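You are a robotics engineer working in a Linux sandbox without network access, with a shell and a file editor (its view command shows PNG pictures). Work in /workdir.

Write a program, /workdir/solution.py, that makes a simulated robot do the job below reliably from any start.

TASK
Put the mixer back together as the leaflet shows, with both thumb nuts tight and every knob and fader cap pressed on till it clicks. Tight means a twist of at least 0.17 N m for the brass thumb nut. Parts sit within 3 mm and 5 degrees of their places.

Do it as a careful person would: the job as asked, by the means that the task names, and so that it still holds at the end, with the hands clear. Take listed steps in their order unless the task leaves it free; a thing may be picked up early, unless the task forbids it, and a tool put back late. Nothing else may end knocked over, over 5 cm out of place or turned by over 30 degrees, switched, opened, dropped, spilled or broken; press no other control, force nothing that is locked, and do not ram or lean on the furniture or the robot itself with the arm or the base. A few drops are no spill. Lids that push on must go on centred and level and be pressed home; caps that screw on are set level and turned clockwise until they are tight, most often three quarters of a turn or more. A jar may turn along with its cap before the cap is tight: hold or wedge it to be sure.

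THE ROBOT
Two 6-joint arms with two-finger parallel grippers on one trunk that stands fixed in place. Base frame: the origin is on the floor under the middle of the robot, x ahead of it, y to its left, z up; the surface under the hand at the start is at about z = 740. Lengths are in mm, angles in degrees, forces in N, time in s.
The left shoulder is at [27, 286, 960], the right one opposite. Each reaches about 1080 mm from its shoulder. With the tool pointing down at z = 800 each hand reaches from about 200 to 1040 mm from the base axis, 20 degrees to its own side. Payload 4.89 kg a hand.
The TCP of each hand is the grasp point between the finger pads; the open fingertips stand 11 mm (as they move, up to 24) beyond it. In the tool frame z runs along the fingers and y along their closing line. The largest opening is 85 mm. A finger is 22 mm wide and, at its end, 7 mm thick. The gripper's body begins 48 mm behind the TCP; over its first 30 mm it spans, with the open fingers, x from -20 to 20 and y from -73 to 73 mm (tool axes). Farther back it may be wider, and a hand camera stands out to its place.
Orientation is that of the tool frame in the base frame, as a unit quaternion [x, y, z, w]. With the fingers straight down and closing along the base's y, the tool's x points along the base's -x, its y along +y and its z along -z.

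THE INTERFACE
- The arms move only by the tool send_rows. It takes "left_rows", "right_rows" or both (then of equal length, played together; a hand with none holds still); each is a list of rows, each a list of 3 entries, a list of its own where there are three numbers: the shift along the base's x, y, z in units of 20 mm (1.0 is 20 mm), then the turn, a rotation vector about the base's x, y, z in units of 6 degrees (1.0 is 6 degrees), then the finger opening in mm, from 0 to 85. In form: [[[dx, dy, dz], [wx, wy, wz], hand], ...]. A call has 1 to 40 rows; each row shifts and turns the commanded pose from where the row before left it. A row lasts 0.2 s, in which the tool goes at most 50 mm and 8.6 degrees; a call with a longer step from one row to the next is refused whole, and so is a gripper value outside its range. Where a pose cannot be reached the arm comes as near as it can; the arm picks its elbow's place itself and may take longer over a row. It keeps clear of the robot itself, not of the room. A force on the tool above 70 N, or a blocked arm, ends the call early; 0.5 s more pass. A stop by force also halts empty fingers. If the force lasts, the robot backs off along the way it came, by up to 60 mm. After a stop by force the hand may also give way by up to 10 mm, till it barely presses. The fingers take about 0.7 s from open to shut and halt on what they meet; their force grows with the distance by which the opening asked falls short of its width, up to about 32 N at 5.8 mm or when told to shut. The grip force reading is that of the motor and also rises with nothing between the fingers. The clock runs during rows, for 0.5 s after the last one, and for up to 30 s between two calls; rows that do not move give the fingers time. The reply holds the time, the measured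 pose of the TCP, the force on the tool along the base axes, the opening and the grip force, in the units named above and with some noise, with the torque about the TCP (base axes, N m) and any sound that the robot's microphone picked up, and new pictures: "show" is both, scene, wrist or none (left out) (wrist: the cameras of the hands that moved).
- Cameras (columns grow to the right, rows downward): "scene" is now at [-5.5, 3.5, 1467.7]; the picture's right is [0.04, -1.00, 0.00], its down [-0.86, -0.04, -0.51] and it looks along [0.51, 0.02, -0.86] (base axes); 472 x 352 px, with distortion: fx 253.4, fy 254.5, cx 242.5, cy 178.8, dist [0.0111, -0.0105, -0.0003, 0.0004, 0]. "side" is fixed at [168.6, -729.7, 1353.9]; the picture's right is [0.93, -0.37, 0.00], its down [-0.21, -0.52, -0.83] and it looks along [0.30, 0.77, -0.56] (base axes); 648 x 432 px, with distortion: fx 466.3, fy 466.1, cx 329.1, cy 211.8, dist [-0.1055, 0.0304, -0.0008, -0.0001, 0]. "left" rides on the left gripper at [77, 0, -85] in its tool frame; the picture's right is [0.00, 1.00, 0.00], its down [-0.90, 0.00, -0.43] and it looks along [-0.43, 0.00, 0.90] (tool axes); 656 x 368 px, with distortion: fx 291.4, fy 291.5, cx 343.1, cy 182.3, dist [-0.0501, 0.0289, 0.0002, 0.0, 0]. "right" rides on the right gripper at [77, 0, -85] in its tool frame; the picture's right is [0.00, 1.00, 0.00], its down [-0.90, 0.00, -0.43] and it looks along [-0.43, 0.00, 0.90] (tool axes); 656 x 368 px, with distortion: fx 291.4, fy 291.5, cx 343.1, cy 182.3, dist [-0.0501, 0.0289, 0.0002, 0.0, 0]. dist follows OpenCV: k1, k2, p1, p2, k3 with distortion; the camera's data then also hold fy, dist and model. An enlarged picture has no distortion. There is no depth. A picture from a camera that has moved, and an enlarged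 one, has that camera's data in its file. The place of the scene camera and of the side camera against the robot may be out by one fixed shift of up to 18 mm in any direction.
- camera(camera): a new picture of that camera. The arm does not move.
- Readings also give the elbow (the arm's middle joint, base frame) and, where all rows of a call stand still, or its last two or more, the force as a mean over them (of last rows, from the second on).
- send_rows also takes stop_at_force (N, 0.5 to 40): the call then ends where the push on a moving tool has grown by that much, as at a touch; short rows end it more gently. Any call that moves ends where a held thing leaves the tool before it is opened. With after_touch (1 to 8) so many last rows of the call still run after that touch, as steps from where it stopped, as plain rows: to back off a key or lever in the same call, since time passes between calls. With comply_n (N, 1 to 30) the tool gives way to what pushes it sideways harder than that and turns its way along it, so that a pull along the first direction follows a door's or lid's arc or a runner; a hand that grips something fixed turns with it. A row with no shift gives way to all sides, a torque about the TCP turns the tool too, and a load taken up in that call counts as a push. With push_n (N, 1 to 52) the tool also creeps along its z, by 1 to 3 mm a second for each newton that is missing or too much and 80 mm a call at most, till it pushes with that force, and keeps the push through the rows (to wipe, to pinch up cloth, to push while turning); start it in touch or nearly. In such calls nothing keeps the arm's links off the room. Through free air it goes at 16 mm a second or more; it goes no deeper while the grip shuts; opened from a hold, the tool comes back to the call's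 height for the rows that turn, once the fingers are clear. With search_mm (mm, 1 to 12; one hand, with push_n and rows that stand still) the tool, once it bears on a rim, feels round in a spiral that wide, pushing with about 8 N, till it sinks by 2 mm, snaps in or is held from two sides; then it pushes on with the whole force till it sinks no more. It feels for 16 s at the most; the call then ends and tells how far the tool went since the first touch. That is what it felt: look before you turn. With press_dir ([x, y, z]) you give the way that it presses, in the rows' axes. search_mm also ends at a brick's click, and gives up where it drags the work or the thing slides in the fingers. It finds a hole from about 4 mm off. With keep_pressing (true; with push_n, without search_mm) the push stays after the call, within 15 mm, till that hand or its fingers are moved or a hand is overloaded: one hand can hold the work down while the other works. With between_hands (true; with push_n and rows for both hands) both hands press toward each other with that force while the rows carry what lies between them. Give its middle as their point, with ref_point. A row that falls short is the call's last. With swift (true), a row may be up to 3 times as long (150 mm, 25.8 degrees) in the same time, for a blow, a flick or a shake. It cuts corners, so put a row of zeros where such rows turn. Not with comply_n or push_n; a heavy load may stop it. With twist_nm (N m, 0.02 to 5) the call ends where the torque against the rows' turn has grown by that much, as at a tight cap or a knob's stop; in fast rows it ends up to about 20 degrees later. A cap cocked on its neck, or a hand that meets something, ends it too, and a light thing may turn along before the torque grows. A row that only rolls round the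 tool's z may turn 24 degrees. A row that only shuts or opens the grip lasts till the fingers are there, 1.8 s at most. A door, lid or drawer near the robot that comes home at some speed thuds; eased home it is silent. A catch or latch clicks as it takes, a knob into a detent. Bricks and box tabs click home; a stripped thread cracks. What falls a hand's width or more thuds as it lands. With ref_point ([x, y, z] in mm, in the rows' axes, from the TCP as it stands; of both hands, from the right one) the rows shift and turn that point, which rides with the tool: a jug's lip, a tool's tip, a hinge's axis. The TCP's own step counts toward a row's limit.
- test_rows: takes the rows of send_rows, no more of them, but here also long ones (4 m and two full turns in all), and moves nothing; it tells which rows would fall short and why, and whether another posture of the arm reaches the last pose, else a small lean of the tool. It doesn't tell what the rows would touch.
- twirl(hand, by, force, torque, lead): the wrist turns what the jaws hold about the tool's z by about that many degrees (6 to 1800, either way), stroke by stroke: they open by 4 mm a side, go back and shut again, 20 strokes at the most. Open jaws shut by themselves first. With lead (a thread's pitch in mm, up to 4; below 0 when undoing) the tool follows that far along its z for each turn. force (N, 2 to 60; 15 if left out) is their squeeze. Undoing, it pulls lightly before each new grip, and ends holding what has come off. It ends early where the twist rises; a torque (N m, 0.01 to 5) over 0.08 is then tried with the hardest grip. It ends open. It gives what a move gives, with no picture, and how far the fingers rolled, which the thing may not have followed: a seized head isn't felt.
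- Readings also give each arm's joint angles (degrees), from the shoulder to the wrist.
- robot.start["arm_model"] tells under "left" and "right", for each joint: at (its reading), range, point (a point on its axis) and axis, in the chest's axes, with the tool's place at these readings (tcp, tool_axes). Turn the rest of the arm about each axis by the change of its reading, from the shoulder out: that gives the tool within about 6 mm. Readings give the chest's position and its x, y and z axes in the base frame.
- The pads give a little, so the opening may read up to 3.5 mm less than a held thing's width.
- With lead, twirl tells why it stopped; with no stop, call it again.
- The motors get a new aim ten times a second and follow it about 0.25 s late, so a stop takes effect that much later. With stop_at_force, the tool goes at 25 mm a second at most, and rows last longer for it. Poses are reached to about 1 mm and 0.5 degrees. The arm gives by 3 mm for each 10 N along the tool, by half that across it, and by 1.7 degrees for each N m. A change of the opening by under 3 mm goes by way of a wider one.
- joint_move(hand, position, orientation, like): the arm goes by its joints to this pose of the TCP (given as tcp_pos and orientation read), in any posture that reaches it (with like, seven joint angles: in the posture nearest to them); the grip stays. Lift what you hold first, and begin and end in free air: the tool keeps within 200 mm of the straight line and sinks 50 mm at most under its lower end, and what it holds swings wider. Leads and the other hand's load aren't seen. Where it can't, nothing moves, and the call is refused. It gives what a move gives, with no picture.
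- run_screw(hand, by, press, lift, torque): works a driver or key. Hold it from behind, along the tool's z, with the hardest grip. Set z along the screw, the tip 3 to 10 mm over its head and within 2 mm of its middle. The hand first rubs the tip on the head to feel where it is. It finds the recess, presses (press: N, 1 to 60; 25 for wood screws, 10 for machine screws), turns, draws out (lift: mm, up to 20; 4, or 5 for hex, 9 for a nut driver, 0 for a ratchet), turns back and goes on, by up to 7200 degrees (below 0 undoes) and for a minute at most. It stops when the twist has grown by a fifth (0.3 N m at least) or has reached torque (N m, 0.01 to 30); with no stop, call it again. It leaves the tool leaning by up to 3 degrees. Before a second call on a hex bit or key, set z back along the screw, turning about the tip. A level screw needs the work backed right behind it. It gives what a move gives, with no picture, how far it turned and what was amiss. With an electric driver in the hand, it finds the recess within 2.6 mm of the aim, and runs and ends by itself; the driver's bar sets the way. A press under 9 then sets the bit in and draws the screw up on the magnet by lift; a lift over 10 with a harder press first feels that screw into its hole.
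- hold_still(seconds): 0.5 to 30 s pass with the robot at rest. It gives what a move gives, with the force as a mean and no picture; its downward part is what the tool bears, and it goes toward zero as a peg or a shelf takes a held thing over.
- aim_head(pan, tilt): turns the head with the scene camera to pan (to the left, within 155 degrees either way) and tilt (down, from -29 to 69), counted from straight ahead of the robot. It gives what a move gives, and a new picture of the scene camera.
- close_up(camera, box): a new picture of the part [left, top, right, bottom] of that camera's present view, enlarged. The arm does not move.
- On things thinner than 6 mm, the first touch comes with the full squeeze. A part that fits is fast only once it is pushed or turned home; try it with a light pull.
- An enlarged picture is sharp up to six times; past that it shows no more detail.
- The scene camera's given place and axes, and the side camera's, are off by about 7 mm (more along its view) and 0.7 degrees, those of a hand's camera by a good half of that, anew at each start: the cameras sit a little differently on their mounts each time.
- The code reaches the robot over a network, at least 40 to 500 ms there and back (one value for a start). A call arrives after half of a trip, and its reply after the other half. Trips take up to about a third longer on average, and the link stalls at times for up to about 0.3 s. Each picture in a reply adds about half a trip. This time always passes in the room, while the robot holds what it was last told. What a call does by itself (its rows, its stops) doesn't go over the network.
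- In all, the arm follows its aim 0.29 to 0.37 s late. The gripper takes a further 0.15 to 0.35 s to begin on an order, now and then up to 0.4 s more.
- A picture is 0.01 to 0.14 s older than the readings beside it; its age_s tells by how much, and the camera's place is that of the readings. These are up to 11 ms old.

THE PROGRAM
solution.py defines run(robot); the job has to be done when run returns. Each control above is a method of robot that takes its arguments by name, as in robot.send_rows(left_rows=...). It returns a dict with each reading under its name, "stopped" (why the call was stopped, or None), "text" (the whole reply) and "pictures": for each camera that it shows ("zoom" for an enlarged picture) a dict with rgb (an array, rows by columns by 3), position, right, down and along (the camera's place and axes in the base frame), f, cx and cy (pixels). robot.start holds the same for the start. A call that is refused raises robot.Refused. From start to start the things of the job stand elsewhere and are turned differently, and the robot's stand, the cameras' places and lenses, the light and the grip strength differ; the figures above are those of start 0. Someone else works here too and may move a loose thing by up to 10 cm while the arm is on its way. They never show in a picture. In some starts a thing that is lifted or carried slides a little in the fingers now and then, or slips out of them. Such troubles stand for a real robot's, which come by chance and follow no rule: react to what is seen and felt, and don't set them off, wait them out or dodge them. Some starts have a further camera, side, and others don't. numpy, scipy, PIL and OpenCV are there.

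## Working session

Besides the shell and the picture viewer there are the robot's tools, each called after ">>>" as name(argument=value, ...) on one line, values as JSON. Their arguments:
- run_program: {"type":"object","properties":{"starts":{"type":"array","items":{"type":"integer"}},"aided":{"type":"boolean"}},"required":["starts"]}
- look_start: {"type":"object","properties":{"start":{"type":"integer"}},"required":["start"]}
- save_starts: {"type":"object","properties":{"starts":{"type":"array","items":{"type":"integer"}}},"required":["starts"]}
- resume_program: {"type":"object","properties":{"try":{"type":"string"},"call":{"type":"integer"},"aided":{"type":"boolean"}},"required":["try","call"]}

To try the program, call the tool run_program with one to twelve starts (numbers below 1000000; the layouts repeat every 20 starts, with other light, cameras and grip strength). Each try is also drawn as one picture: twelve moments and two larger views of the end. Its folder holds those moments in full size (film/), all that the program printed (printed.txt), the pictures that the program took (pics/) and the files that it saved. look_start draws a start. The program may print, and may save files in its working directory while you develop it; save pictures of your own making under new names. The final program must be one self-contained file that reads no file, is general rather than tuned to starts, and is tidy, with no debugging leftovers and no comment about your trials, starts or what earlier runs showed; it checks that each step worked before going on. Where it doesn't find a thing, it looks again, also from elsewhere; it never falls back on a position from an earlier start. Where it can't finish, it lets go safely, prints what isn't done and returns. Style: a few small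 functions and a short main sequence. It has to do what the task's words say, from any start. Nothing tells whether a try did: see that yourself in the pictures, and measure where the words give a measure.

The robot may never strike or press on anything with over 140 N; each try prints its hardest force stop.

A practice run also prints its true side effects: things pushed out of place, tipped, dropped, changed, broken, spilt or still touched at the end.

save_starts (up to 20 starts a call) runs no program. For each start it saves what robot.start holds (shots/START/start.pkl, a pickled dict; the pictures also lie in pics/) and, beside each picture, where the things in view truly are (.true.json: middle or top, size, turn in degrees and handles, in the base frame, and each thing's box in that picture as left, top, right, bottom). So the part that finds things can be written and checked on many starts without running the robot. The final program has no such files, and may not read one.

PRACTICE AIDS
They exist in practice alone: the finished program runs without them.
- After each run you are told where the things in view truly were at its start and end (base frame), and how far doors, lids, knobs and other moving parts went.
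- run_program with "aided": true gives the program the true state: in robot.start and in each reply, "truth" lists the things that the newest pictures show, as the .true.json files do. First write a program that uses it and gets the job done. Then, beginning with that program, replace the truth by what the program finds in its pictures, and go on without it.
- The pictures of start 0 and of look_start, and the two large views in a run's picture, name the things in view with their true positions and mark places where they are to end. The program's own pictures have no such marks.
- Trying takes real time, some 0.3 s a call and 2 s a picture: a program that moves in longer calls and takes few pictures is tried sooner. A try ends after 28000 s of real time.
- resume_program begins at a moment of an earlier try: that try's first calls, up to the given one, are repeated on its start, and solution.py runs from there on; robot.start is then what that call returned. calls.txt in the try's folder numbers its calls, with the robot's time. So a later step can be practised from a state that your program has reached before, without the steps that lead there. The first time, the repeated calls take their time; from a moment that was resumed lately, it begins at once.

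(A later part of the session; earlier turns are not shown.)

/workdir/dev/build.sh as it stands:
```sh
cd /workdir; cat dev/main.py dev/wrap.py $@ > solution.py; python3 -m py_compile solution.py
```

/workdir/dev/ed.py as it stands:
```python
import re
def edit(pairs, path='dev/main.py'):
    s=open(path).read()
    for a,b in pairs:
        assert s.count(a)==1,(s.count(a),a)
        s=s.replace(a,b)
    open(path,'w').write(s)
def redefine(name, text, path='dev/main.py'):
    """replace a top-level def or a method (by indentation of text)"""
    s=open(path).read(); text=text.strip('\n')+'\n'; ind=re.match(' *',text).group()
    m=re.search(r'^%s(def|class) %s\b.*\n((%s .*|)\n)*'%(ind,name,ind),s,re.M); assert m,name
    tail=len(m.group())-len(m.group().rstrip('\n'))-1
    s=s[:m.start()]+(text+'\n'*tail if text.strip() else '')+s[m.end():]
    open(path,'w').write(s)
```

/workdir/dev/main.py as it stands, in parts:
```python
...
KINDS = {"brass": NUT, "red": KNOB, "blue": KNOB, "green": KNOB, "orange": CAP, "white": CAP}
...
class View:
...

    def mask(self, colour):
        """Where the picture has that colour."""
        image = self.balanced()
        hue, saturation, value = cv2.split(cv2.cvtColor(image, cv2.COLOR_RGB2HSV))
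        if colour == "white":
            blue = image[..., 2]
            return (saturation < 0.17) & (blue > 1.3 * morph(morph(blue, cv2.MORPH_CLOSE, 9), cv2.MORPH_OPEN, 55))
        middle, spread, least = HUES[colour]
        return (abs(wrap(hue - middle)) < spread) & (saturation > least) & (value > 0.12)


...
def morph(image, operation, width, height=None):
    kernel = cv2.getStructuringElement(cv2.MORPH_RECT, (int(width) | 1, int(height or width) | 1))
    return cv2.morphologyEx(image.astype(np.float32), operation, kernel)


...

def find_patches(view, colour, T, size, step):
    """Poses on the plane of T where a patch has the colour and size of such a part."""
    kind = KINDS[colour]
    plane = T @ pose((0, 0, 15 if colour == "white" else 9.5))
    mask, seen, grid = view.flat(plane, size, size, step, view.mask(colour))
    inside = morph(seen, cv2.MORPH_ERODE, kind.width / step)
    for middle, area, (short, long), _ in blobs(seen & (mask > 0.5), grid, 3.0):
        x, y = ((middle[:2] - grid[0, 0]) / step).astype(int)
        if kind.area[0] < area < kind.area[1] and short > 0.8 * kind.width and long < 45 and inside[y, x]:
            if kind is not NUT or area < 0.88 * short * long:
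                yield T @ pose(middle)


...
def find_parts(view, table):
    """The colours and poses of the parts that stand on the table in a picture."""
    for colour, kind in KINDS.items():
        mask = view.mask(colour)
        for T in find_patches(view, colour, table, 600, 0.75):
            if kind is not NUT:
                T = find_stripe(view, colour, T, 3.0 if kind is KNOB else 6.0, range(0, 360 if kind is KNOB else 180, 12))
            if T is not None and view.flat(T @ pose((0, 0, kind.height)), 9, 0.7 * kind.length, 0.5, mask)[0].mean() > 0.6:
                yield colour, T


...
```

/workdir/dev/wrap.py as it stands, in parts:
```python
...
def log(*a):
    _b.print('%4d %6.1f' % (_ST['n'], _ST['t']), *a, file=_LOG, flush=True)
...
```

View /workdir/pics/a.png

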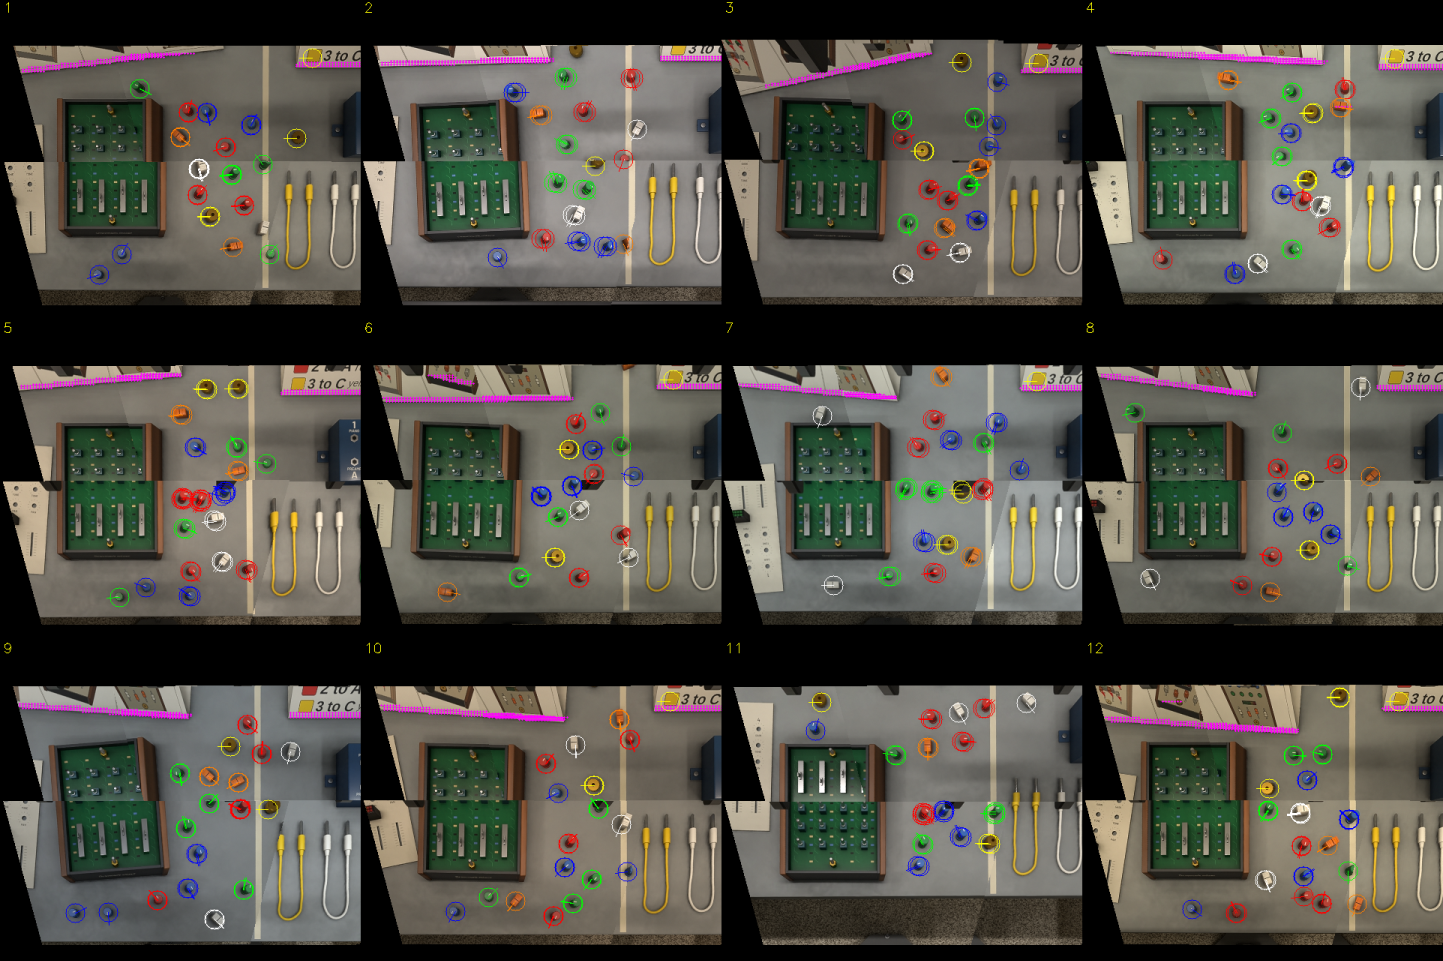

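```bash
cd /workdir; python3 - <<'E'
import sys; sys.path.insert(0,'dev')
from ed import *
edit([('''    def mask(self, colour):
        """Where the picture has that colour."""''','''    def mask(self, colour, strict=False):
        """Where the picture has that colour."""'''),
('''            return (saturation < 0.17) & (blue > 1.3 * morph(morph(blue, cv2.MORPH_CLOSE, 9), cv2.MORPH_OPEN, 55))
''','''            around = morph(morph(blue, cv2.MORPH_CLOSE, 9), cv2.MORPH_OPEN, 55)
            return (saturation < 0.17) & (blue > (1.3 + 0.17 * strict) * around)
'''),
('(saturation > least) &','(saturation > least + 0.17 * strict) &'),
('def find_patches(view, colour, T, size, step):','def find_patches(view, colour, T, size, step, strict=False):'),
('step, view.mask(colour))','step, view.mask(colour, strict))'),
('''    for colour, kind in KINDS.items():
        mask = view.mask(colour)
        for T in find_patches(view, colour, table, 600, 0.75):
''','''    for (colour, kind), strict in product(KINDS.items(), (True, False)):
        mask = view.mask(colour)
        for T in find_patches(view, colour, table, 600, 0.75, strict):
'''),
])
E
sh dev/build.sh
```

```text
(no output)
```

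>>> run_program(starts=[1,4,0,11])

```text
start 1: the program ran to its end; ended at 988 s after 373 calls; force stops 0; side effects: none; picture: runs/011_start1/film.png
truly, at the start (base frame, mm): open mixer middle [475.0, 160.0, 770.0], turned -90.0 degrees; mixer faceplate middle [440.0, 388.0, 751.0], turned -89.0 degrees; brass thumb nut middle [543.0, -203.0, 747.0], turned 125.0 degrees; brass thumb nut middle [386.0, -29.0, 747.0], turned -71.0 degrees; red mixer knob middle [431.0, -4.0, 749.0], turned -133.0 degrees; red mixer knob middle [525.0, -61.0, 749.0], turned 16.0 degrees; red mixer knob middle [409.0, -97.0, 749.0], turned 3.0 degrees; red mixer knob middle [596.0, 13.0, 749.0], turned -102.0 degrees; blue mixer knob middle [271.0, 192.0, 749.0], turned 20.0 degrees; blue mixer knob middle [594.0, -23.0, 749.0], turned 103.0 degrees; blue mixer knob middle [570.0, -112.0, 749.0], turned -117.0 degrees; blue mixer knob middle [311.0, 147.0, 749.0], turned -119.0 degrees; green mixer knob middle [642.0, 111.0, 749.0], turned 155.0 degrees; green mixer knob middle [471.0, -74.0, 749.0], turned 6.0 degrees; green mixer knob middle [491.0, -135.0, 749.0], turned -54.0 degrees; green mixer knob middle [311.0, -149.0, 749.0], turned -126.0 degrees
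truly, at the end (base frame, mm): open mixer middle [475.0, 160.0, 770.0], turned -90.0 degrees; mixer faceplate middle [475.0, 159.0, 795.0], turned -90.0 degrees; brass thumb nut middle [584.0, 159.0, 794.0], turned 108.0 degrees; brass thumb nut middle [363.0, 160.0, 794.0], turned -100.0 degrees; red mixer knob middle [550.0, 216.0, 797.0], turned -91.0 degrees; red mixer knob middle [550.0, 102.0, 797.0], turned -90.0 degrees; red mixer knob middle [550.0, 178.0, 797.0], turned -91.0 degrees; red mixer knob middle [550.0, 140.0, 797.0], turned -91.0 degrees; blue mixer knob middle [517.0, 103.0, 797.0], turned -90.0 degrees; blue mixer knob middle [517.0, 179.0, 797.0], turned -89.0 degrees; blue mixer knob middle [517.0, 217.0, 797.0], turned -85.0 degrees; blue mixer knob middle [517.0, 141.0, 797.0], turned -91.0 degrees; green mixer knob middle [484.0, 103.0, 797.0], turned -87.0 degrees; green mixer knob middle [484.0, 141.0, 797.0], turned -91.0 degrees; green mixer knob middle [484.0, 217.0, 797.0], turned -93.0 degrees; green mixer knob middle [484.0, 179.0, 797.0], turned -89.0 degrees
The mixer is together.

start 4: the program ran to its end; ended at 1516 s after 598 calls; force stops 0; side effects: none; picture: runs/011_start4/film.png
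truly, at the start (base frame, mm): open mixer middle [425.0, 110.0, 770.0], turned -90.0 degrees; mixer faceplate middle [410.0, 331.0, 751.0], turned 95.0 degrees; brass thumb nut middle [412.0, -109.0, 747.0], turned -96.0 degrees; brass thumb nut middle [547.0, -121.0, 747.0], turned 100.0 degrees; red mixer knob middle [370.0, -101.0, 749.0], turned -95.0 degrees; red mixer knob middle [593.0, -185.0, 749.0], turned -81.0 degrees; red mixer knob middle [255.0, 176.0, 749.0], turned -81.0 degrees; red mixer knob middle [318.0, -155.0, 749.0], turned 31.0 degrees; blue mixer knob middle [384.0, -61.0, 749.0], turned 176.0 degrees; blue mixer knob middle [508.0, -79.0, 749.0], turned 2.0 degrees; blue mixer knob middle [438.0, -183.0, 749.0], turned 23.0 degrees; blue mixer knob middle [226.0, 33.0, 749.0], turned -84.0 degrees; green mixer knob middle [537.0, -39.0, 749.0], turned 18.0 degrees; green mixer knob middle [462.0, -61.0, 749.0], turned 40.0 degrees; green mixer knob middle [275.0, -80.0, 749.0], turned 128.0 degrees; green mixer knob middle [588.0, -81.0, 749.0], turned 27.0 degrees
truly, at the end (base frame, mm): open mixer middle [425.0, 109.0, 770.0], turned -90.0 degrees; mixer faceplate middle [424.0, 109.0, 795.0], turned -90.0 degrees; brass thumb nut middle [534.0, 109.0, 794.0], turned -114.0 degrees; brass thumb nut middle [313.0, 110.0, 794.0], turned 73.0 degrees; red mixer knob middle [500.0, 90.0, 797.0], turned -91.0 degrees; red mixer knob middle [500.0, 166.0, 797.0], turned -90.0 degrees; red mixer knob middle [499.0, 52.0, 797.0], turned -90.0 degrees; red mixer knob middle [500.0, 128.0, 797.0], turned -87.0 degrees; blue mixer knob middle [467.0, 90.0, 797.0], turned -92.0 degrees; blue mixer knob middle [466.0, 52.0, 797.0], turned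 -95.0 degrees; blue mixer knob middle [438.0, -183.0, 749.0], turned 23.0 degrees; blue mixer knob middle [467.0, 166.0, 797.0], turned -89.0 degrees; green mixer knob middle [434.0, 166.0, 797.0], turned -88.0 degrees; green mixer knob middle [434.0, 90.0, 797.0], turned -91.0 degrees; green mixer knob middle [433.0, 52.0, 797.0], turned -90.0 degrees; green mixer knob middle [434.0, 128.0, 797.0], turned -90.0 degrees
Not done: [('blue', -19.0, 43.5)]

start 0: the program ran to its end; ended at 1223 s after 395 calls; force stops 0; side effects: none; picture: runs/011_start0/film.png
truly, at the start (base frame, mm): open mixer middle [424.0, 18.0, 770.0], turned 179.0 degrees; mixer faceplate middle [450.0, 265.0, 751.0], turned -85.0 degrees; brass thumb nut middle [677.0, -229.0, 747.0], turned -30.0 degrees; brass thumb nut middle [561.0, -244.0, 747.0], turned -92.0 degrees; red mixer knob middle [267.0, 102.0, 749.0], turned -161.0 degrees; red mixer knob middle [303.0, -179.0, 749.0], turned -179.0 degrees; red mixer knob middle [222.0, -153.0, 749.0], turned 157.0 degrees; red mixer knob middle [359.0, -147.0, 749.0], turned -145.0 degrees; blue mixer knob middle [625.0, -146.0, 749.0], turned 62.0 degrees; blue mixer knob middle [217.0, -263.0, 749.0], turned 10.0 degrees; blue mixer knob middle [583.0, -36.0, 749.0], turned -50.0 degrees; blue mixer knob middle [424.0, -159.0, 749.0], turned 38.0 degrees; green mixer knob middle [281.0, -92.0, 749.0], turned 104.0 degrees; green mixer knob middle [559.0, -204.0, 749.0], turned -134.0 degrees; green mixer knob middle [488.0, -145.0, 749.0], turned 84.0 degrees; green mixer knob middle [496.0, -180.0, 749.0], turned 11.0 degrees
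truly, at the end (base frame, mm): open mixer middle [423.0, 17.0, 770.0], turned 179.0 degrees; mixer faceplate middle [423.0, 18.0, 795.0], turned 179.0 degrees; brass thumb nut middle [424.0, 129.0, 794.0], turned -61.0 degrees; brass thumb nut middle [421.0, -92.0, 794.0], turned -75.0 degrees; red mixer knob middle [403.0, -57.0, 797.0], turned 179.0 degrees; red mixer knob middle [479.0, -58.0, 797.0], turned 179.0 degrees; red mixer knob middle [441.0, -58.0, 797.0], turned 179.0 degrees; red mixer knob middle [365.0, -57.0, 797.0], turned 179.0 degrees; blue mixer knob middle [479.0, -25.0, 797.0], turned -177.0 degrees; blue mixer knob middle [365.0, -24.0, 797.0], turned 178.0 degrees; blue mixer knob middle [403.0, -24.0, 797.0], turned 178.0 degrees; blue mixer knob middle [441.0, -25.0, 797.0], turned 178.0 degrees; green mixer knob middle [480.0, 8.0, 797.0], turned -177.0 degrees; green mixer knob middle [442.0, 8.0, 797.0], turned -178.0 degrees; green mixer knob middle [366.0, 9.0, 797.0], turned -179.0 degrees; green mixer knob middle [404.0, 9.0, 797.0], turned 179.0 degrees
The mixer is together.

start 11: the program ran to its end; ended at 1302 s after 427 calls; force stops 0; side effects: none; picture: runs/011_start11/film.png
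truly, at the start (base frame, mm): open mixer middle [450.0, 174.0, 770.0], turned 90.0 degrees; mixer faceplate middle [553.0, 391.0, 751.0], turned -92.0 degrees; brass thumb nut middle [681.0, 205.0, 747.0], turned -55.0 degrees; brass thumb nut middle [396.0, -135.0, 747.0], turned 175.0 degrees; red mixer knob middle [646.0, -18.0, 749.0], turned 1.0 degrees; red mixer knob middle [599.0, -81.0, 749.0], turned -180.0 degrees; red mixer knob middle [455.0, -1.0, 749.0], turned 138.0 degrees; red mixer knob middle [669.0, -125.0, 749.0], turned -141.0 degrees; blue mixer knob middle [460.0, -42.0, 749.0], turned 43.0 degrees; blue mixer knob middle [350.0, 9.0, 749.0], turned 21.0 degrees; blue mixer knob middle [410.0, -77.0, 749.0], turned -67.0 degrees; blue mixer knob middle [624.0, 217.0, 749.0], turned -108.0 degrees; green mixer knob middle [726.0, -31.0, 749.0], turned 160.0 degrees; green mixer knob middle [572.0, 55.0, 749.0], turned -9.0 degrees; green mixer knob middle [456.0, -145.0, 749.0], turned -4.0 degrees; green mixer knob middle [395.0, 0.0, 749.0], turned -62.0 degrees
truly, at the end (base frame, mm): open mixer middle [449.0, 174.0, 770.0], turned 90.0 degrees; mixer faceplate middle [449.0, 174.0, 795.0], turned 90.0 degrees; brass thumb nut middle [340.0, 175.0, 794.0], turned 118.0 degrees; brass thumb nut middle [561.0, 173.0, 794.0], turned 152.0 degrees; red mixer knob middle [375.0, 193.0, 797.0], turned 88.0 degrees; red mixer knob middle [374.0, 155.0, 797.0], turned 89.0 degrees; red mixer knob middle [374.0, 117.0, 797.0], turned 92.0 degrees; red mixer knob middle [639.0, -143.0, 749.0], turned -143.0 degrees; blue mixer knob middle [407.0, 117.0, 797.0], turned 88.0 degrees; blue mixer knob middle [407.0, 155.0, 797.0], turned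 91.0 degrees; blue mixer knob middle [408.0, 193.0, 797.0], turned 88.0 degrees; blue mixer knob middle [408.0, 231.0, 797.0], turned 92.0 degrees; green mixer knob middle [440.0, 117.0, 797.0], turned 90.0 degrees; green mixer knob middle [441.0, 231.0, 797.0], turned 90.0 degrees; green mixer knob middle [440.0, 155.0, 797.0], turned 90.0 degrees; green mixer knob middle [441.0, 193.0, 797.0], turned 92.0 degrees
Not done: [('red', 57.0, 76.5)]
```

```bash
cd /workdir; ls runs/011_start1; cut -c1-250 runs/011_start1/log.txt | sed 's/stopped in row [0-9]* (\(right\|left\) hand): the force on the tool changed.*command[^{]*/TOUCH /' | head -75
```

```text
calls.txt
film
film.png
log.txt
pics
printed.txt
shots.pkl
solution.py
   3    5.1 spot_mixer [482.6 157.  787. ][90.  0.  0.] 
  15   26.1 measure_mixer None left [473.5 158.5 786.9][-90.3   0.   -0. ] fix [-3.7 -1.9  4.8][ 0.5  0.1 -0.7]
  29   55.2 measure_mixer None right [472.5 159.8 786.6][-90.2   0.   -0. ] fix [ 0.7 -2.9 -3.3][ 0.  -0.   0.3]
  34   67.2 find_plate [437.9 386.4 743.4][-89.   -0.5  -0.4] 
  36   72.2 see_plate [438.  386.  742.3][-88.9  -0.1   0.2] 
  38   75.9     ['take_plate', 'move'] {'stop_at_force': 10} [413.8, 384.9, 769.7] F [-0.4, -0.7, 0.2] w 40.5  
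  39   77.5 take_plate [ 0.  23.5 26. ][0. 0. 0.] 
  41   82.7 see_plate [477.9 159.8 822.9][-90.4   0.    0.2] 
  44   87.6     ['fit_plate', 'move'] {'stop_at_force': 5} [450.8, 157.7, 813.9] F [-0.7, 0.1, -1.5] w 16.0  
  47   90.3 see_plate [474.1 157.9 788.6][-90.2  -0.7  -1. ] 
  47   90.3 fit_plate True 
  52  103.4 scan (array([302.5, 179.8]), 0) 2 br0 re0 bl2 gr0 or0 wh0 0
  55  110.2 scan (array([ 302.5, -130.2]), 0) 7 br1 re1 bl2 gr1 or1 wh1 0
  58  117.1 scan (array([ 492.5, -130.2]), 0) 17 br2 re4 bl4 gr3 or2 wh2 0
  61  124.6 scan (array([ 672.5, -130.2]), 0) 17 br2 re4 bl4 gr3 or2 wh2 131
  64  132.7 scan (array([672.5, 179.8]), 0) 18 br2 re4 bl4 gr4 or2 wh2 394
  67  140.8 scan (array([492.5, 409.8]), 0) 18 br2 re4 bl4 gr4 or2 wh2 509
  67  140.8 plan Grasp right brass at [386.1 -28.7 739.6][0. 0. 0.] tool [ 0. -0.  0.] w25 goal [362.  160.3 786.6][0. 0. 0.] 
  69  149.0 measure [385.5 -29.2 739.6][0. 0. 0.] brass off [-0.6 -0.5  0. ][0. 0. 0.]
  71  152.6     ['take', 'move'] {'stop_at_force': 8} [385.6, -29.4, 769.4] F [0.0, 0.6, 0.3] w 36.6  
  72  153.9 take [ 0.2  0.  29.8][0.1 0.2 0.3] w 25.7
  74  157.9 measure [362.3 161.4 817.4][ 0.  0. -0.] brass off [ 0.6 -0.3  0. ][0. 0. 0.]
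  79  164.0     ['screw_on', 'move'] {'stop_at_force': 4} [360.5, 160.4, 828.2] F [1.7, -0.1, 0.6] w 25.7 TOUCH 
  80  167.1     ['fit_held', 'screw_on'] {'push_n': 8, 'search_mm': 4} [361.4, 160.0, 822.4] F [2.0, 0.6, 0.6] w 24.8 stopped in row 1 (right hand): it sank and bears again, or is held from two sides; the commanded pose is now the measured one {'the 
  81  229.6     ['fit_held', 'screw_on'] {'hand': 'right', 'by': 1800, 'force': 15, 'torque': 0.25, 'lead': 1.0} [362.4, 159.6, 820.7] F [-0.7, 1.1, -0.3] w 37.8  {'fingers rolled': 1000.0, 'strokes': 7}
  82  290.9     ['fit_held', 'screw_on'] {'hand': 'right', 'by': 1800, 'force': 15, 'torque': 0.25, 'lead': 1.0} [362.2, 159.7, 818.0] F [0.5, 0.0, -0.3] w 37.8  {'fingers rolled': 900.0, 'strokes': 6}
  83  326.3     ['fit_held', 'screw_on'] {'hand': 'right', 'by': 1800, 'force': 15, 'torque': 0.25, 'lead': 1.0} [362.0, 160.0, 817.1] F [-1.2, 1.1, -0.7] w 36.0 the twist at the wrist rose to the torque asked for {'fingers rolled': 270.0, 'strokes':
  83  326.3 screw_on True 
  83  326.3 fit_held True 
  86  329.2 measure [361.8 160.2 786.6][0. 0. 0.] brass off [-0.2 -0.1  0. ][-0.  0.  0.]
  86  329.2 fit_part True =========== brass [   0.  -110.5]
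  86  329.2 plan Grasp right brass at [ 543.  -203.5  739.6][0. 0. 0.] tool [ 0. -0.  0.] w25 goal [583.  159.3 786.6][0. 0. 0.] 
  88  333.5 measure [ 543.  -203.   739.6][0. 0. 0.] brass off [0.  0.5 0. ][0. 0. 0.]
  90  337.0     ['take', 'move'] {'stop_at_force': 8} [543.2, -202.3, 766.9] F [0.0, -1.1, -0.3] w 37.3  
  91  338.6 take [ 0.2  0.  27.5][-0.3  0.2  0.3] w 24.6
  93  344.4 measure [582.1 158.3 818.9][0.  0.1 0. ] brass off [0.3 0.4 0. ][-0.  0. -0.]
  96  349.1     ['screw_on', 'move'] {'stop_at_force': 4} [582.8, 159.7, 819.9] F [-0.6, -0.4, 0.8] w 24.0 TOUCH 
  97  412.2     ['fit_held', 'screw_on'] {'hand': 'right', 'by': 1800, 'force': 15, 'torque': 0.25, 'lead': 1.0} [583.5, 160.2, 818.0] F [0.3, -0.4, 0.0] w 36.0  {'fingers rolled': 1010.0, 'strokes': 7}
  98  475.2     ['fit_held', 'screw_on'] {'hand': 'right', 'by': 1800, 'force': 15, 'torque': 0.25, 'lead': 1.0} [583.4, 159.4, 815.7] F [0.4, -0.5, 0.3] w 36.7  {'fingers rolled': 900.0, 'strokes': 6}
  99  511.2     ['fit_held', 'screw_on'] {'hand': 'right', 'by': 1800, 'force': 15, 'torque': 0.25, 'lead': 1.0} [583.6, 159.9, 815.5] F [0.4, -0.4, -0.5] w 35.9 the twist at the wrist rose to the torque asked for {'fingers rolled': 270.0, 'strokes':
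  99  511.2 screw_on True 
  99  511.2 fit_held True 
 102  514.1 measure [582.7 159.8 786.6][0. 0. 0.] brass off [-0.3  0.4  0. ][-0.  0.  0.]
 102  514.1 fit_part True =========== brass [  0.  110.5]
 102  514.1 plan Grasp right red at [430.8  -4.1 739.6][-133.1    0.     0. ] tool [-19.1  -0.   -0. ] w17 goal [549.2 216.5 786.6][-90.2   0.   -0. ] 
 104  517.6 measure [429.8  -4.2 739.6][-132.8    0.     0. ] red off [ 0.8 -0.6  0. ][0.3 0.  0. ]
 106  521.5     ['take', 'move'] {'stop_at_force': 8} [431.0, -4.3, 766.8] F [0.6, -1.0, -0.1] w 28.8  
 107  522.9 take [ 1.   0.  27.5][114.3   0.2   0.4] w 17.6
 109  527.4 measure [551.1 216.2 819.7][-90.6   0.3  -0.2] red off [-0.4 -0.2  0. ][ 0.  0. -0.]
 112  532.3     ['press_on', 'move'] {'stop_at_force': 10} [549.6, 216.7, 815.1] F [-4.4, -2.5, 3.7] w 17.6  {'heard': 'snap'}
 112  532.3 press_on True 
 112  532.3 fit_held True 
 115  535.4 measure [549.4 217.  786.6][-91.2   0.   -0. ] red off [-0.5  0.2  0. ][-1.  0.  0.]
 115  535.4 fit_part True =========== red [-57.   76.5]
 115  535.4 plan Grasp right red at [408.7 -96.9 739.6][2.3 0.  0. ] tool [44.3 -0.   0. ] w17 goal [549.1 178.5 786.6][-90.2   0.   -0. ] 
 117  539.4 measure [408.1 -97.  739.6][2.5 0.  0. ] red off [-0.6 -0.1  0. ][0.2 0.  0. ]
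 119  542.8     ['take', 'move'] {'stop_at_force': 8} [406.8, -97.4, 767.9] F [0.4, 0.0, -0.1] w 28.3  
 120  544.4 take [-1.3  0.  28.5][42.  -0.3  0.2] w 16.8
 122  549.6 measure [550.4 179.6 819.4][-91.   -0.3  -0.2] red off [1.1 0.5 0. ][-1.  0.  0.]
 125  554.4     ['press_on', 'move'] {'stop_at_force': 10} [548.1, 179.7, 815.8] F [-0.1, -0.2, 4.5] w 16.8  {'heard': 'snap'}
 125  554.4 press_on True 
 125  554.4 fit_held True 
 128  557.6 measure [549.4 178.2 786.6][-91.6   0.   -0. ] red off [0.3 0.3 0. ][-1.3  0.   0. ]
 128  557.6 fit_part True =========== red [-19.   76.5]
 128  557.6 plan Grasp right red at [594.1  13.2 739.6][-103.    0.    0.] tool [53. -0.  0.] w17 goal [548.9 140.5 786.6][-90.2   0.   -0. ] 
 130  562.2 measure [594.3  13.5 739.6][-102.3    0.     0. ] red off [-0.3  0.1  0. ][0.7 0.  0. ]
 132  565.7     ['take', 'move'] {'stop_at_force': 8} [594.1, 12.6, 766.9] F [0.0, -0.5, 0.5] w 29.1  
 133  567.3 take [-0.9  0.  27.4][155.9   0.1   0.1] w 17.7
 135  570.6 measure [548.3 142.7 818.9][-88.8   0.1   0.2] red off [-0.7 -0.8  0. ][1.2 0.  0. ]
 140  577.4     ['press_on', 'move'] {'stop_at_force': 10} [549.2, 139.1, 815.0] F [-0.9, 3.0, 4.0] w 17.7  {'heard': 'snap'}
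 140  577.4 press_on True 
 140  577.4 fit_held True 
 143  580.8 measure [549.1 141.1 786.6][-90.7   0.   -0. ] red off [-0.6  0.2  0. ][-0.4  0.   0. ]
 143  580.8 fit_part True =========== red [19.  76.5]
 143  580.8 plan Grasp right red at [524.8 -61.1 739.6][15.5  0.   0. ] tool [51.5 -0.   0. ] w17 goal [548.7 102.5 786.6][-90.2   0.   -0. ] 
```

View /workdir/runs/011_start1/film.png

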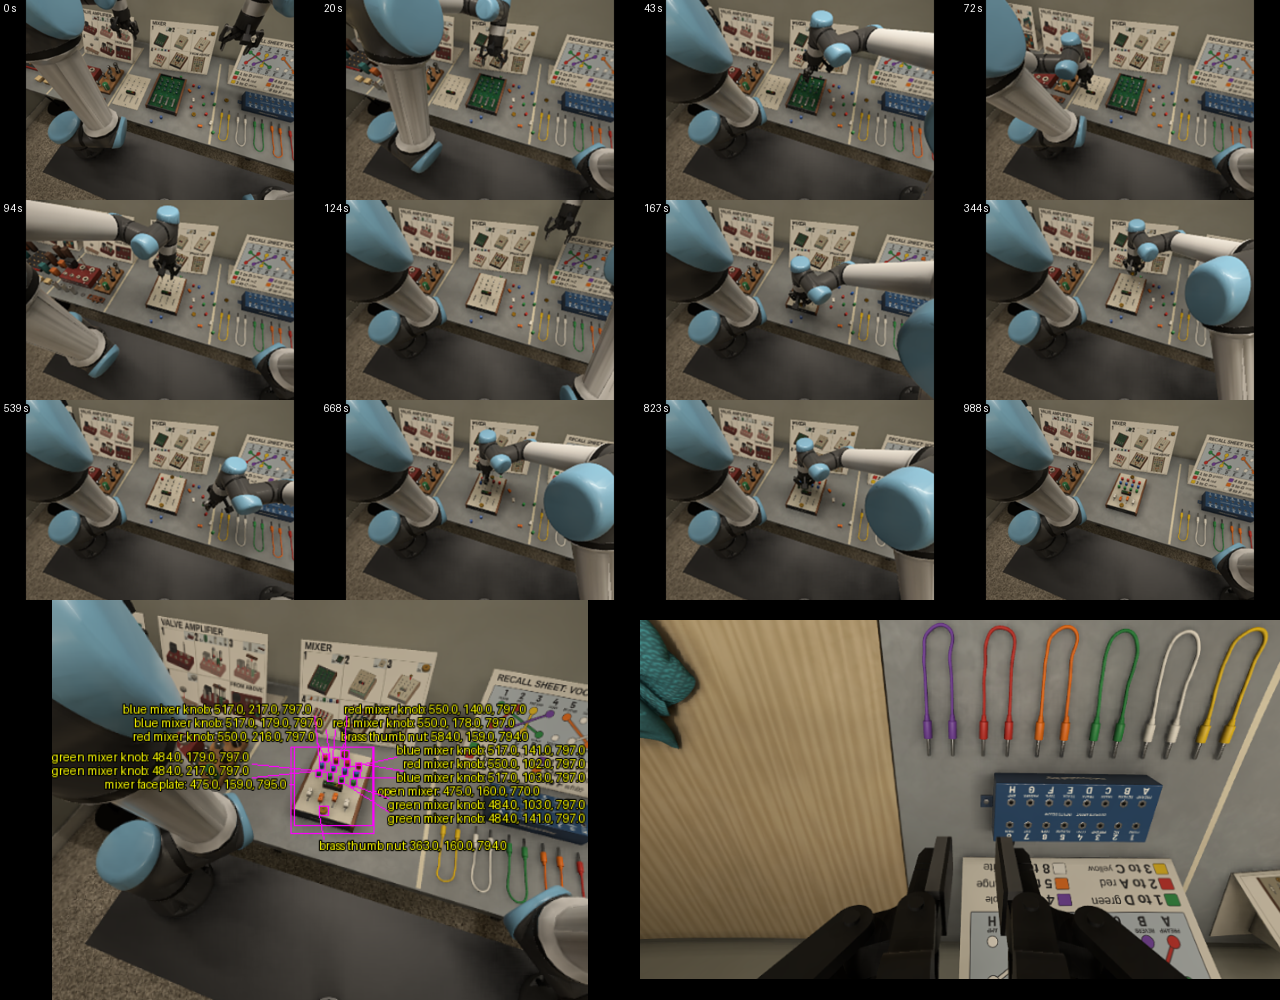

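```bash
cd /workdir; ls -l --time-style=full-iso runs/011_start*/film.png | awk '{print $7,$9}'; cat > dev/sum.py <<'E'
import sys,re
# compact view of logs; -v shows every part, default only those with something unusual
v='-v' in sys.argv
for d in [a for a in sys.argv[1:] if a[0]!='-']:
    print('##',d); cur=[]; odd=False; yaws=[]
    for l in open(d+'/log.txt'):
        w=l.split(); n=w[0] if w else ''
        if len(w)<3 or not n.isdigit(): print(l.rstrip()[:200]); continue
        k=w[2]; nums=lambda s:[float(x) for x in re.findall(r'-?\d+\.?\d*',s)]
        if k=='plan':
            t=nums(l.split('tool')[1]); p=nums(l.split(' at ')[1])
            cur.append('| #%s %s %s(%d,%d) y%d%s%s'%(n,w[4][0],w[5],p[0],p[1],t[0],' lean%d'%t[1] if abs(t[1])>5 else '',' STAGE' if 'goal None' in l else '')); odd|='goal None' in l or sum(c[0]=='|' for c in cur)>1 or w[4]=='left'
        elif k=='measure':
            if 'None' in l: cur.append('m:None'); odd=True
            else: o=nums(l.split('off')[1]); cur.append('m(%.1f %.1f %.0f°)'%(o[0],o[1],o[3])); last=o
        elif k=='take' and 'None' in l: cur.append('take:None'); odd=True
        elif k=='scan': cur.append('scan%s'%''.join(w[-7:-1]).translate(str.maketrans('','','brelgowh')))
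        elif k=='free_spot': cur.append('spot(%d,%d)'%tuple(nums(l)[2:4])); odd=True
        elif k in('press_on','screw_on','fit_held','fit_plate') and 'False' in l: cur.append(k+':False'); odd=True
        elif k=='fit_plate': 
            if odd or v: print('  plate',*cur)
            cur=[]; odd=False
        elif k=='fit_part':
            if 'True' in l: yaws.append('%.0f'%last[3]); odd|=abs(last[3])>3.4
            if odd or v or 'False' in l: print(' ','OK ' if 'True' in l else 'BAD',*cur)
            cur=[]; odd=False
        elif k[0]=='[':
            if 'search_mm' in l: cur.append('SEARCH'+('+snap' if 'snap' in l else '')); odd|='screw' not in l
            elif 'stopped in' in l and 'as much as was asked' not in l: cur.append('#%s STOP:'%n+l.split('hand):')[-1][:60].strip()); odd=True
            h=re.search(r"'heard': '([^']*)'",l)
            if h and h.group(1)!='snap': cur.append('#%s heard:'%n+h.group(1)); odd=True
    print('  end',n,w[1] if w else '',*cur,'| yaws',*yaws)
E
python3 dev/sum.py -v runs/011_start1; python3 dev/sum.py runs/011_start{0,4,11}
```

```text
00:00:00.000000000 runs/011_start0/film.png
00:00:00.000000000 runs/011_start1/film.png
00:00:00.000000000 runs/011_start11/film.png
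00:00:00.000000000 runs/011_start4/film.png
## runs/011_start1
  plate
  OK  scan002000 scan112111 scan244322 scan244322 scan244422 scan244422 | #67 r brass(386,-28) y0 m(-0.6 -0.5 0°) m(0.6 -0.3 0°) SEARCH m(-0.2 -0.1 -0°)
  OK  | #86 r brass(543,-203) y0 m(0.0 0.5 0°) m(0.3 0.4 -0°) m(-0.3 0.4 -0°)
  OK  | #102 r red(430,-4) y-19 m(0.8 -0.6 0°) m(-0.4 -0.2 0°) m(-0.5 0.2 -1°)
  OK  | #115 r red(408,-96) y44 m(-0.6 -0.1 0°) m(1.1 0.5 -1°) m(0.3 0.3 -1°)
  OK  | #128 r red(594,13) y53 m(-0.3 0.1 1°) m(-0.7 -0.8 1°) m(-0.6 0.2 -0°)
  OK  | #143 r red(524,-61) y51 m(-0.8 0.4 -0°) m(0.2 -1.3 -1°) m(0.4 0.0 -0°)
  OK  | #158 r blue(569,-111) y-15 m(0.1 -0.3 0°) m:None fit_held:False spot(569,-111) | #169 r blue(569,-111) y-15 m(-1.7 0.7 1°) m(-0.2 0.4 -1°) m(-0.4 0.5 6°)
  OK  | #185 r blue(594,-23) y-77 m(-0.1 0.9 0°) m(-0.2 -0.7 -1°) m(-0.8 -0.4 2°)
  OK  | #200 l blue(310,146) y-5 m(0.7 1.7 1°) m(1.7 -1.0 0°) m(-0.1 0.5 -0°)
  OK  | #216 l blue(266,192) y90 m(3.3 -2.3 2°) m(1.9 0.9 1°) fit_held:False spot(266,192) | #227 l blue(266,192) y92 m(-0.6 -0.2 -0°) m(1.7 0.6 -1°) m(0.3 0.7 0°)
  OK  | #239 r green(490,-135) y17 m(-0.5 -0.4 -1°) m(-5.2 3.2 -4°) fit_held:False spot(506,-138) | #252 r green(506,-138) y17 m(0.4 0.3 -0°) m(0.1 -0.3 1°) m(0.1 0.5 -3°)
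  OK  | #265 r green(310,-149) y-19 m(-0.0 -0.2 1°) m(-0.2 -0.6 1°) m(-0.3 0.7 0°)
  OK  | #280 r green(470,-73) y77 m(-0.7 -0.0 0°) m(0.1 -0.8 -0°) m(0.2 0.6 -1°)
  OK  | #295 r green(640,110) y-19 m(-0.2 -0.3 1°) m(-0.7 -0.7 -1°) m(-0.6 0.0 3°)
  OK  | #307 r white(482,-7) y13 m(0.1 0.8 -0°) m(0.2 0.4 -1°) SEARCH m(-0.3 -0.3 1°)
  OK  | #322 r orange(325,-75) y-81 m(-0.4 0.2 0°) m(-0.5 0.9 -1°) m(-0.4 -0.3 0°)
  OK  | #336 r orange(544,30) y46 lean-35 STAGE m(-0.5 0.4 0°) spot(538,2) | #345 r orange(538,2) y46 m(1.7 -0.9 0°) m(-0.9 0.4 -0°) m(-0.5 -1.0 0°)
  OK  | #358 r white(361,-129) y-15 m(0.2 0.5 0°) m(-0.5 0.2 -0°) m(-0.2 -0.5 0°)
  end 371 981.4 | yaws -0 -0 -1 -1 -0 -0 6 2 -0 0 -3 0 -1 3 1 0 0 0
## runs/011_start0
  plate #40 STOP:the held thing left the tool; the commanded pose is now the fit_plate:False
  OK  | #202 r blue(625,-147) y-57 m(0.5 -0.0 0°) m(-0.7 1.5 -2°) m(0.8 -0.5 4°)
  OK  | #241 r blue(218,-264) y-2 lean20 STAGE m(0.7 0.4 1°) spot(223,-154) | #250 r blue(223,-154) y-86 m(-1.8 -1.3 -1°) m(-0.7 0.9 -2°) SEARCH+snap m(1.3 -1.1 -2°)
  OK  | #318 r white(579,-3) y-2 m(0.9 0.1 0°) m(0.3 2.1 1°) fit_held:False spot(573,-141) | #329 r white(573,-141) y-2 m(-0.3 -0.5 0°) m(0.0 1.5 1°) SEARCH+snap m(0.9 0.3 -0°)
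  OK  | #342 r orange(430,-203) y-5 m(0.9 -0.1 0°) m(0.3 1.5 0°) SEARCH+snap m(1.2 -0.1 -0°)
  OK  | #356 r orange(255,-231) y24 lean20 STAGE m(0.4 1.4 -0°) spot(261,-222) | #365 r orange(261,-222) y-65 m(-0.8 -1.6 0°) m(0.3 1.1 1°) SEARCH+snap m(0.8 0.2 -1°)
  end 393 1213.6 | yaws 0 0 -1 -0 -1 -0 4 -2 -2 -2 3 3 -1 1 -0 -0 -1 0
## runs/011_start4
  OK  | #173 l red(255,175) y1 m(-1.1 0.9 2°) m(-0.4 -0.6 -0°) m(0.7 0.2 -0°)
  OK  | #188 r blue(225,32) y5 m(-0.4 0.4 1°) m(0.2 2.8 -2°) fit_held:False spot(475,268) | #201 r blue(475,268) y5 m(-0.2 0.0 0°) m(0.2 0.6 -2°) m(-0.2 0.4 1°)
  BAD | #213 r blue(508,-78) y74 m(-0.2 -0.6 -0°) m(-3.3 4.9 15°) fit_held:False spot(509,-119) | #224 r blue(509,-119) y74 m(-0.4 -0.3 0°) m:None fit_held:False spot(509,-119) | #235 r blue(509,-119) y74 m(-0.2 1.0 -0°) m(-0.7 5.7 32°) fit_held:False spot(509,-119) | #246 r blue(509,-119) y74 m(-0.5 0.2 0°) m:None fit_held:False spot(509,-119) | #257 r blue(509,-119) y74 m(-0.1 -0.2 0°) m:None fit_held:False spot(509,-119) | #268 r blue(509,-119) y74 m(-0.0 0.4 -0°) m(-3.3 4.8 10°) fit_held:False spot(509,-119) | #279 r blue(509,-119) y74 m(0.2 0.1 -1°) m:None fit_held:False spot(509,-119) | #290 r blue(509,-119) y73 m(0.5 -0.2 0°) m:None fit_held:False spot(509,-119) | #301 r blue(509,-119) y73 m(-0.5 -0.6 0°) m:None fit_held:False spot(509,-119) | #312 r blue(509,-119) y73 m(0.5 -0.4 -0°) m(-3.7 4.2 12°) fit_held:False spot(509,-119)
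  OK  | #323 r blue(509,-119) y61 m(-0.5 0.8 -0°) m:None fit_held:False spot(509,-119) | #334 r blue(509,-119) y61 m(-0.3 -0.0 0°) m:None fit_held:False spot(509,-119) | #345 r blue(509,-119) y61 m(0.1 0.8 0°) m:None fit_held:False spot(509,-119) | #356 r blue(509,-119) y61 m(-0.2 1.0 0°) m:None fit_held:False spot(509,-119) | #367 r blue(509,-119) y61 m(-0.6 -0.7 0°) m:None fit_held:False spot(509,-119) | #378 r blue(509,-119) y61 m(-0.4 -0.4 1°) m:None fit_held:False spot(509,-119) | #389 r blue(509,-119) y62 m(0.6 0.0 0°) m:None fit_held:False spot(509,-119) | #400 r blue(509,-119) y62 m(0.0 0.3 1°) m:None fit_held:False spot(509,-119) | #411 r blue(384,-61) y-63 m(0.1 0.5 -1°) m(0.9 -1.1 1°) m(-0.6 0.4 -3°)
  OK  | #424 r blue(509,-119) y75 m(-0.5 -0.1 1°) m(0.9 1.2 2°) m(0.3 0.2 -4°)
  OK  | #436 r green(537,-38) y78 m(-0.6 -0.2 -0°) m:None fit_held:False spot(509,-119) | #447 r green(509,-119) y78 m(-1.2 -0.1 0°) m(0.5 0.4 1°) m(0.6 0.7 2°)
  OK  | #462 r green(588,-81) y80 m(-0.3 -0.2 0°) m:None fit_held:False spot(566,-102) | #473 r green(566,-102) y80 m(0.3 0.5 1°) m:None fit_held:False spot(566,-102) | #484 r green(566,-102) y81 m(0.0 0.4 1°) m:None fit_held:False spot(566,-102) | #495 r green(566,-102) y82 m(-0.8 1.1 0°) m:None fit_held:False spot(566,-102) | #506 r green(566,-102) y83 m(-0.1 0.0 1°) m(0.8 0.7 1°) m(0.6 0.5 0°)
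  end 596 1509.7 | yaws 0 0 0 3 -1 -0 1 -3 -4 2 0 -1 0 0 1 1 1
## runs/011_start11
  OK  | #84 l brass(680,205) y0 m(0.2 -1.3 0°) m(0.9 -1.3 -0°) m(0.4 0.2 -0°)
  BAD | #142 l red(668,-125) y62 m(0.8 1.5 0°) m(-3.8 -0.3 -1°) fit_held:False spot(638,-145) | #155 l red(638,-145) y63 m(0.1 1.3 -0°) m(-3.8 -0.8 -0°) fit_held:False spot(638,-145) | #166 l red(638,-145) y62 m(-0.5 0.1 0°) m(-3.1 -0.1 -1°) fit_held:False spot(638,-145) | #177 l red(638,-145) y63 m(0.5 -0.1 -0°) m(-3.8 -0.1 -1°) fit_held:False spot(638,-145) | #188 l red(638,-145) y62 m(0.2 0.9 -0°) m(-3.4 0.1 -1°) fit_held:False spot(638,-145) | #199 l red(638,-145) y62 m(0.2 -0.2 -0°) m(-3.5 -0.4 -1°) fit_held:False spot(638,-145) | #210 l red(638,-145) y62 m(-0.3 0.3 -0°) m(-3.7 -0.5 -1°) fit_held:False spot(638,-145) | #221 l red(638,-145) y62 m(-0.3 0.3 -1°) m(-2.9 -0.3 -1°) fit_held:False spot(638,-145) | #232 l red(638,-145) y61 m(0.1 0.4 0°) m(-2.9 0.2 -1°) fit_held:False spot(638,-145) | #243 l red(638,-145) y61 m(0.1 0.9 -0°) m(-3.7 -0.2 -2°) fit_held:False spot(638,-145)
  OK  | #283 r blue(409,-76) y-66 m(0.5 0.1 -0°) m(4.0 2.8 -10°) fit_held:False spot(409,-76) | #294 r blue(409,-76) y-66 m(-0.5 0.1 -1°) m(0.6 0.7 1°) m(0.9 0.5 -2°)
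  OK  | #306 r blue(623,217) y89 m(-0.4 -0.1 0°) m(0.5 1.0 -0°) SEARCH+snap m(-1.4 0.2 2°)
  OK  | #369 r white(658,-71) y29 m(-0.0 -0.0 -0°) m(-0.5 0.4 0°) SEARCH+snap m(-0.3 -0.0 -0°)
  OK  | #382 r orange(587,-10) y0 m(0.0 -0.1 -0°) m(-0.7 -0.2 -0°) SEARCH+snap m(-0.2 -0.1 0°)
  OK  | #409 r white(677,-209) y40 m(-0.3 -0.0 0°) m(-0.5 0.6 -0°) SEARCH+snap m(-0.5 -0.2 0°)
  end 425 1293.9 | yaws -0 -0 2 -1 -1 -1 2 -2 2 1 1 2 1 -0 0 -1 0
```

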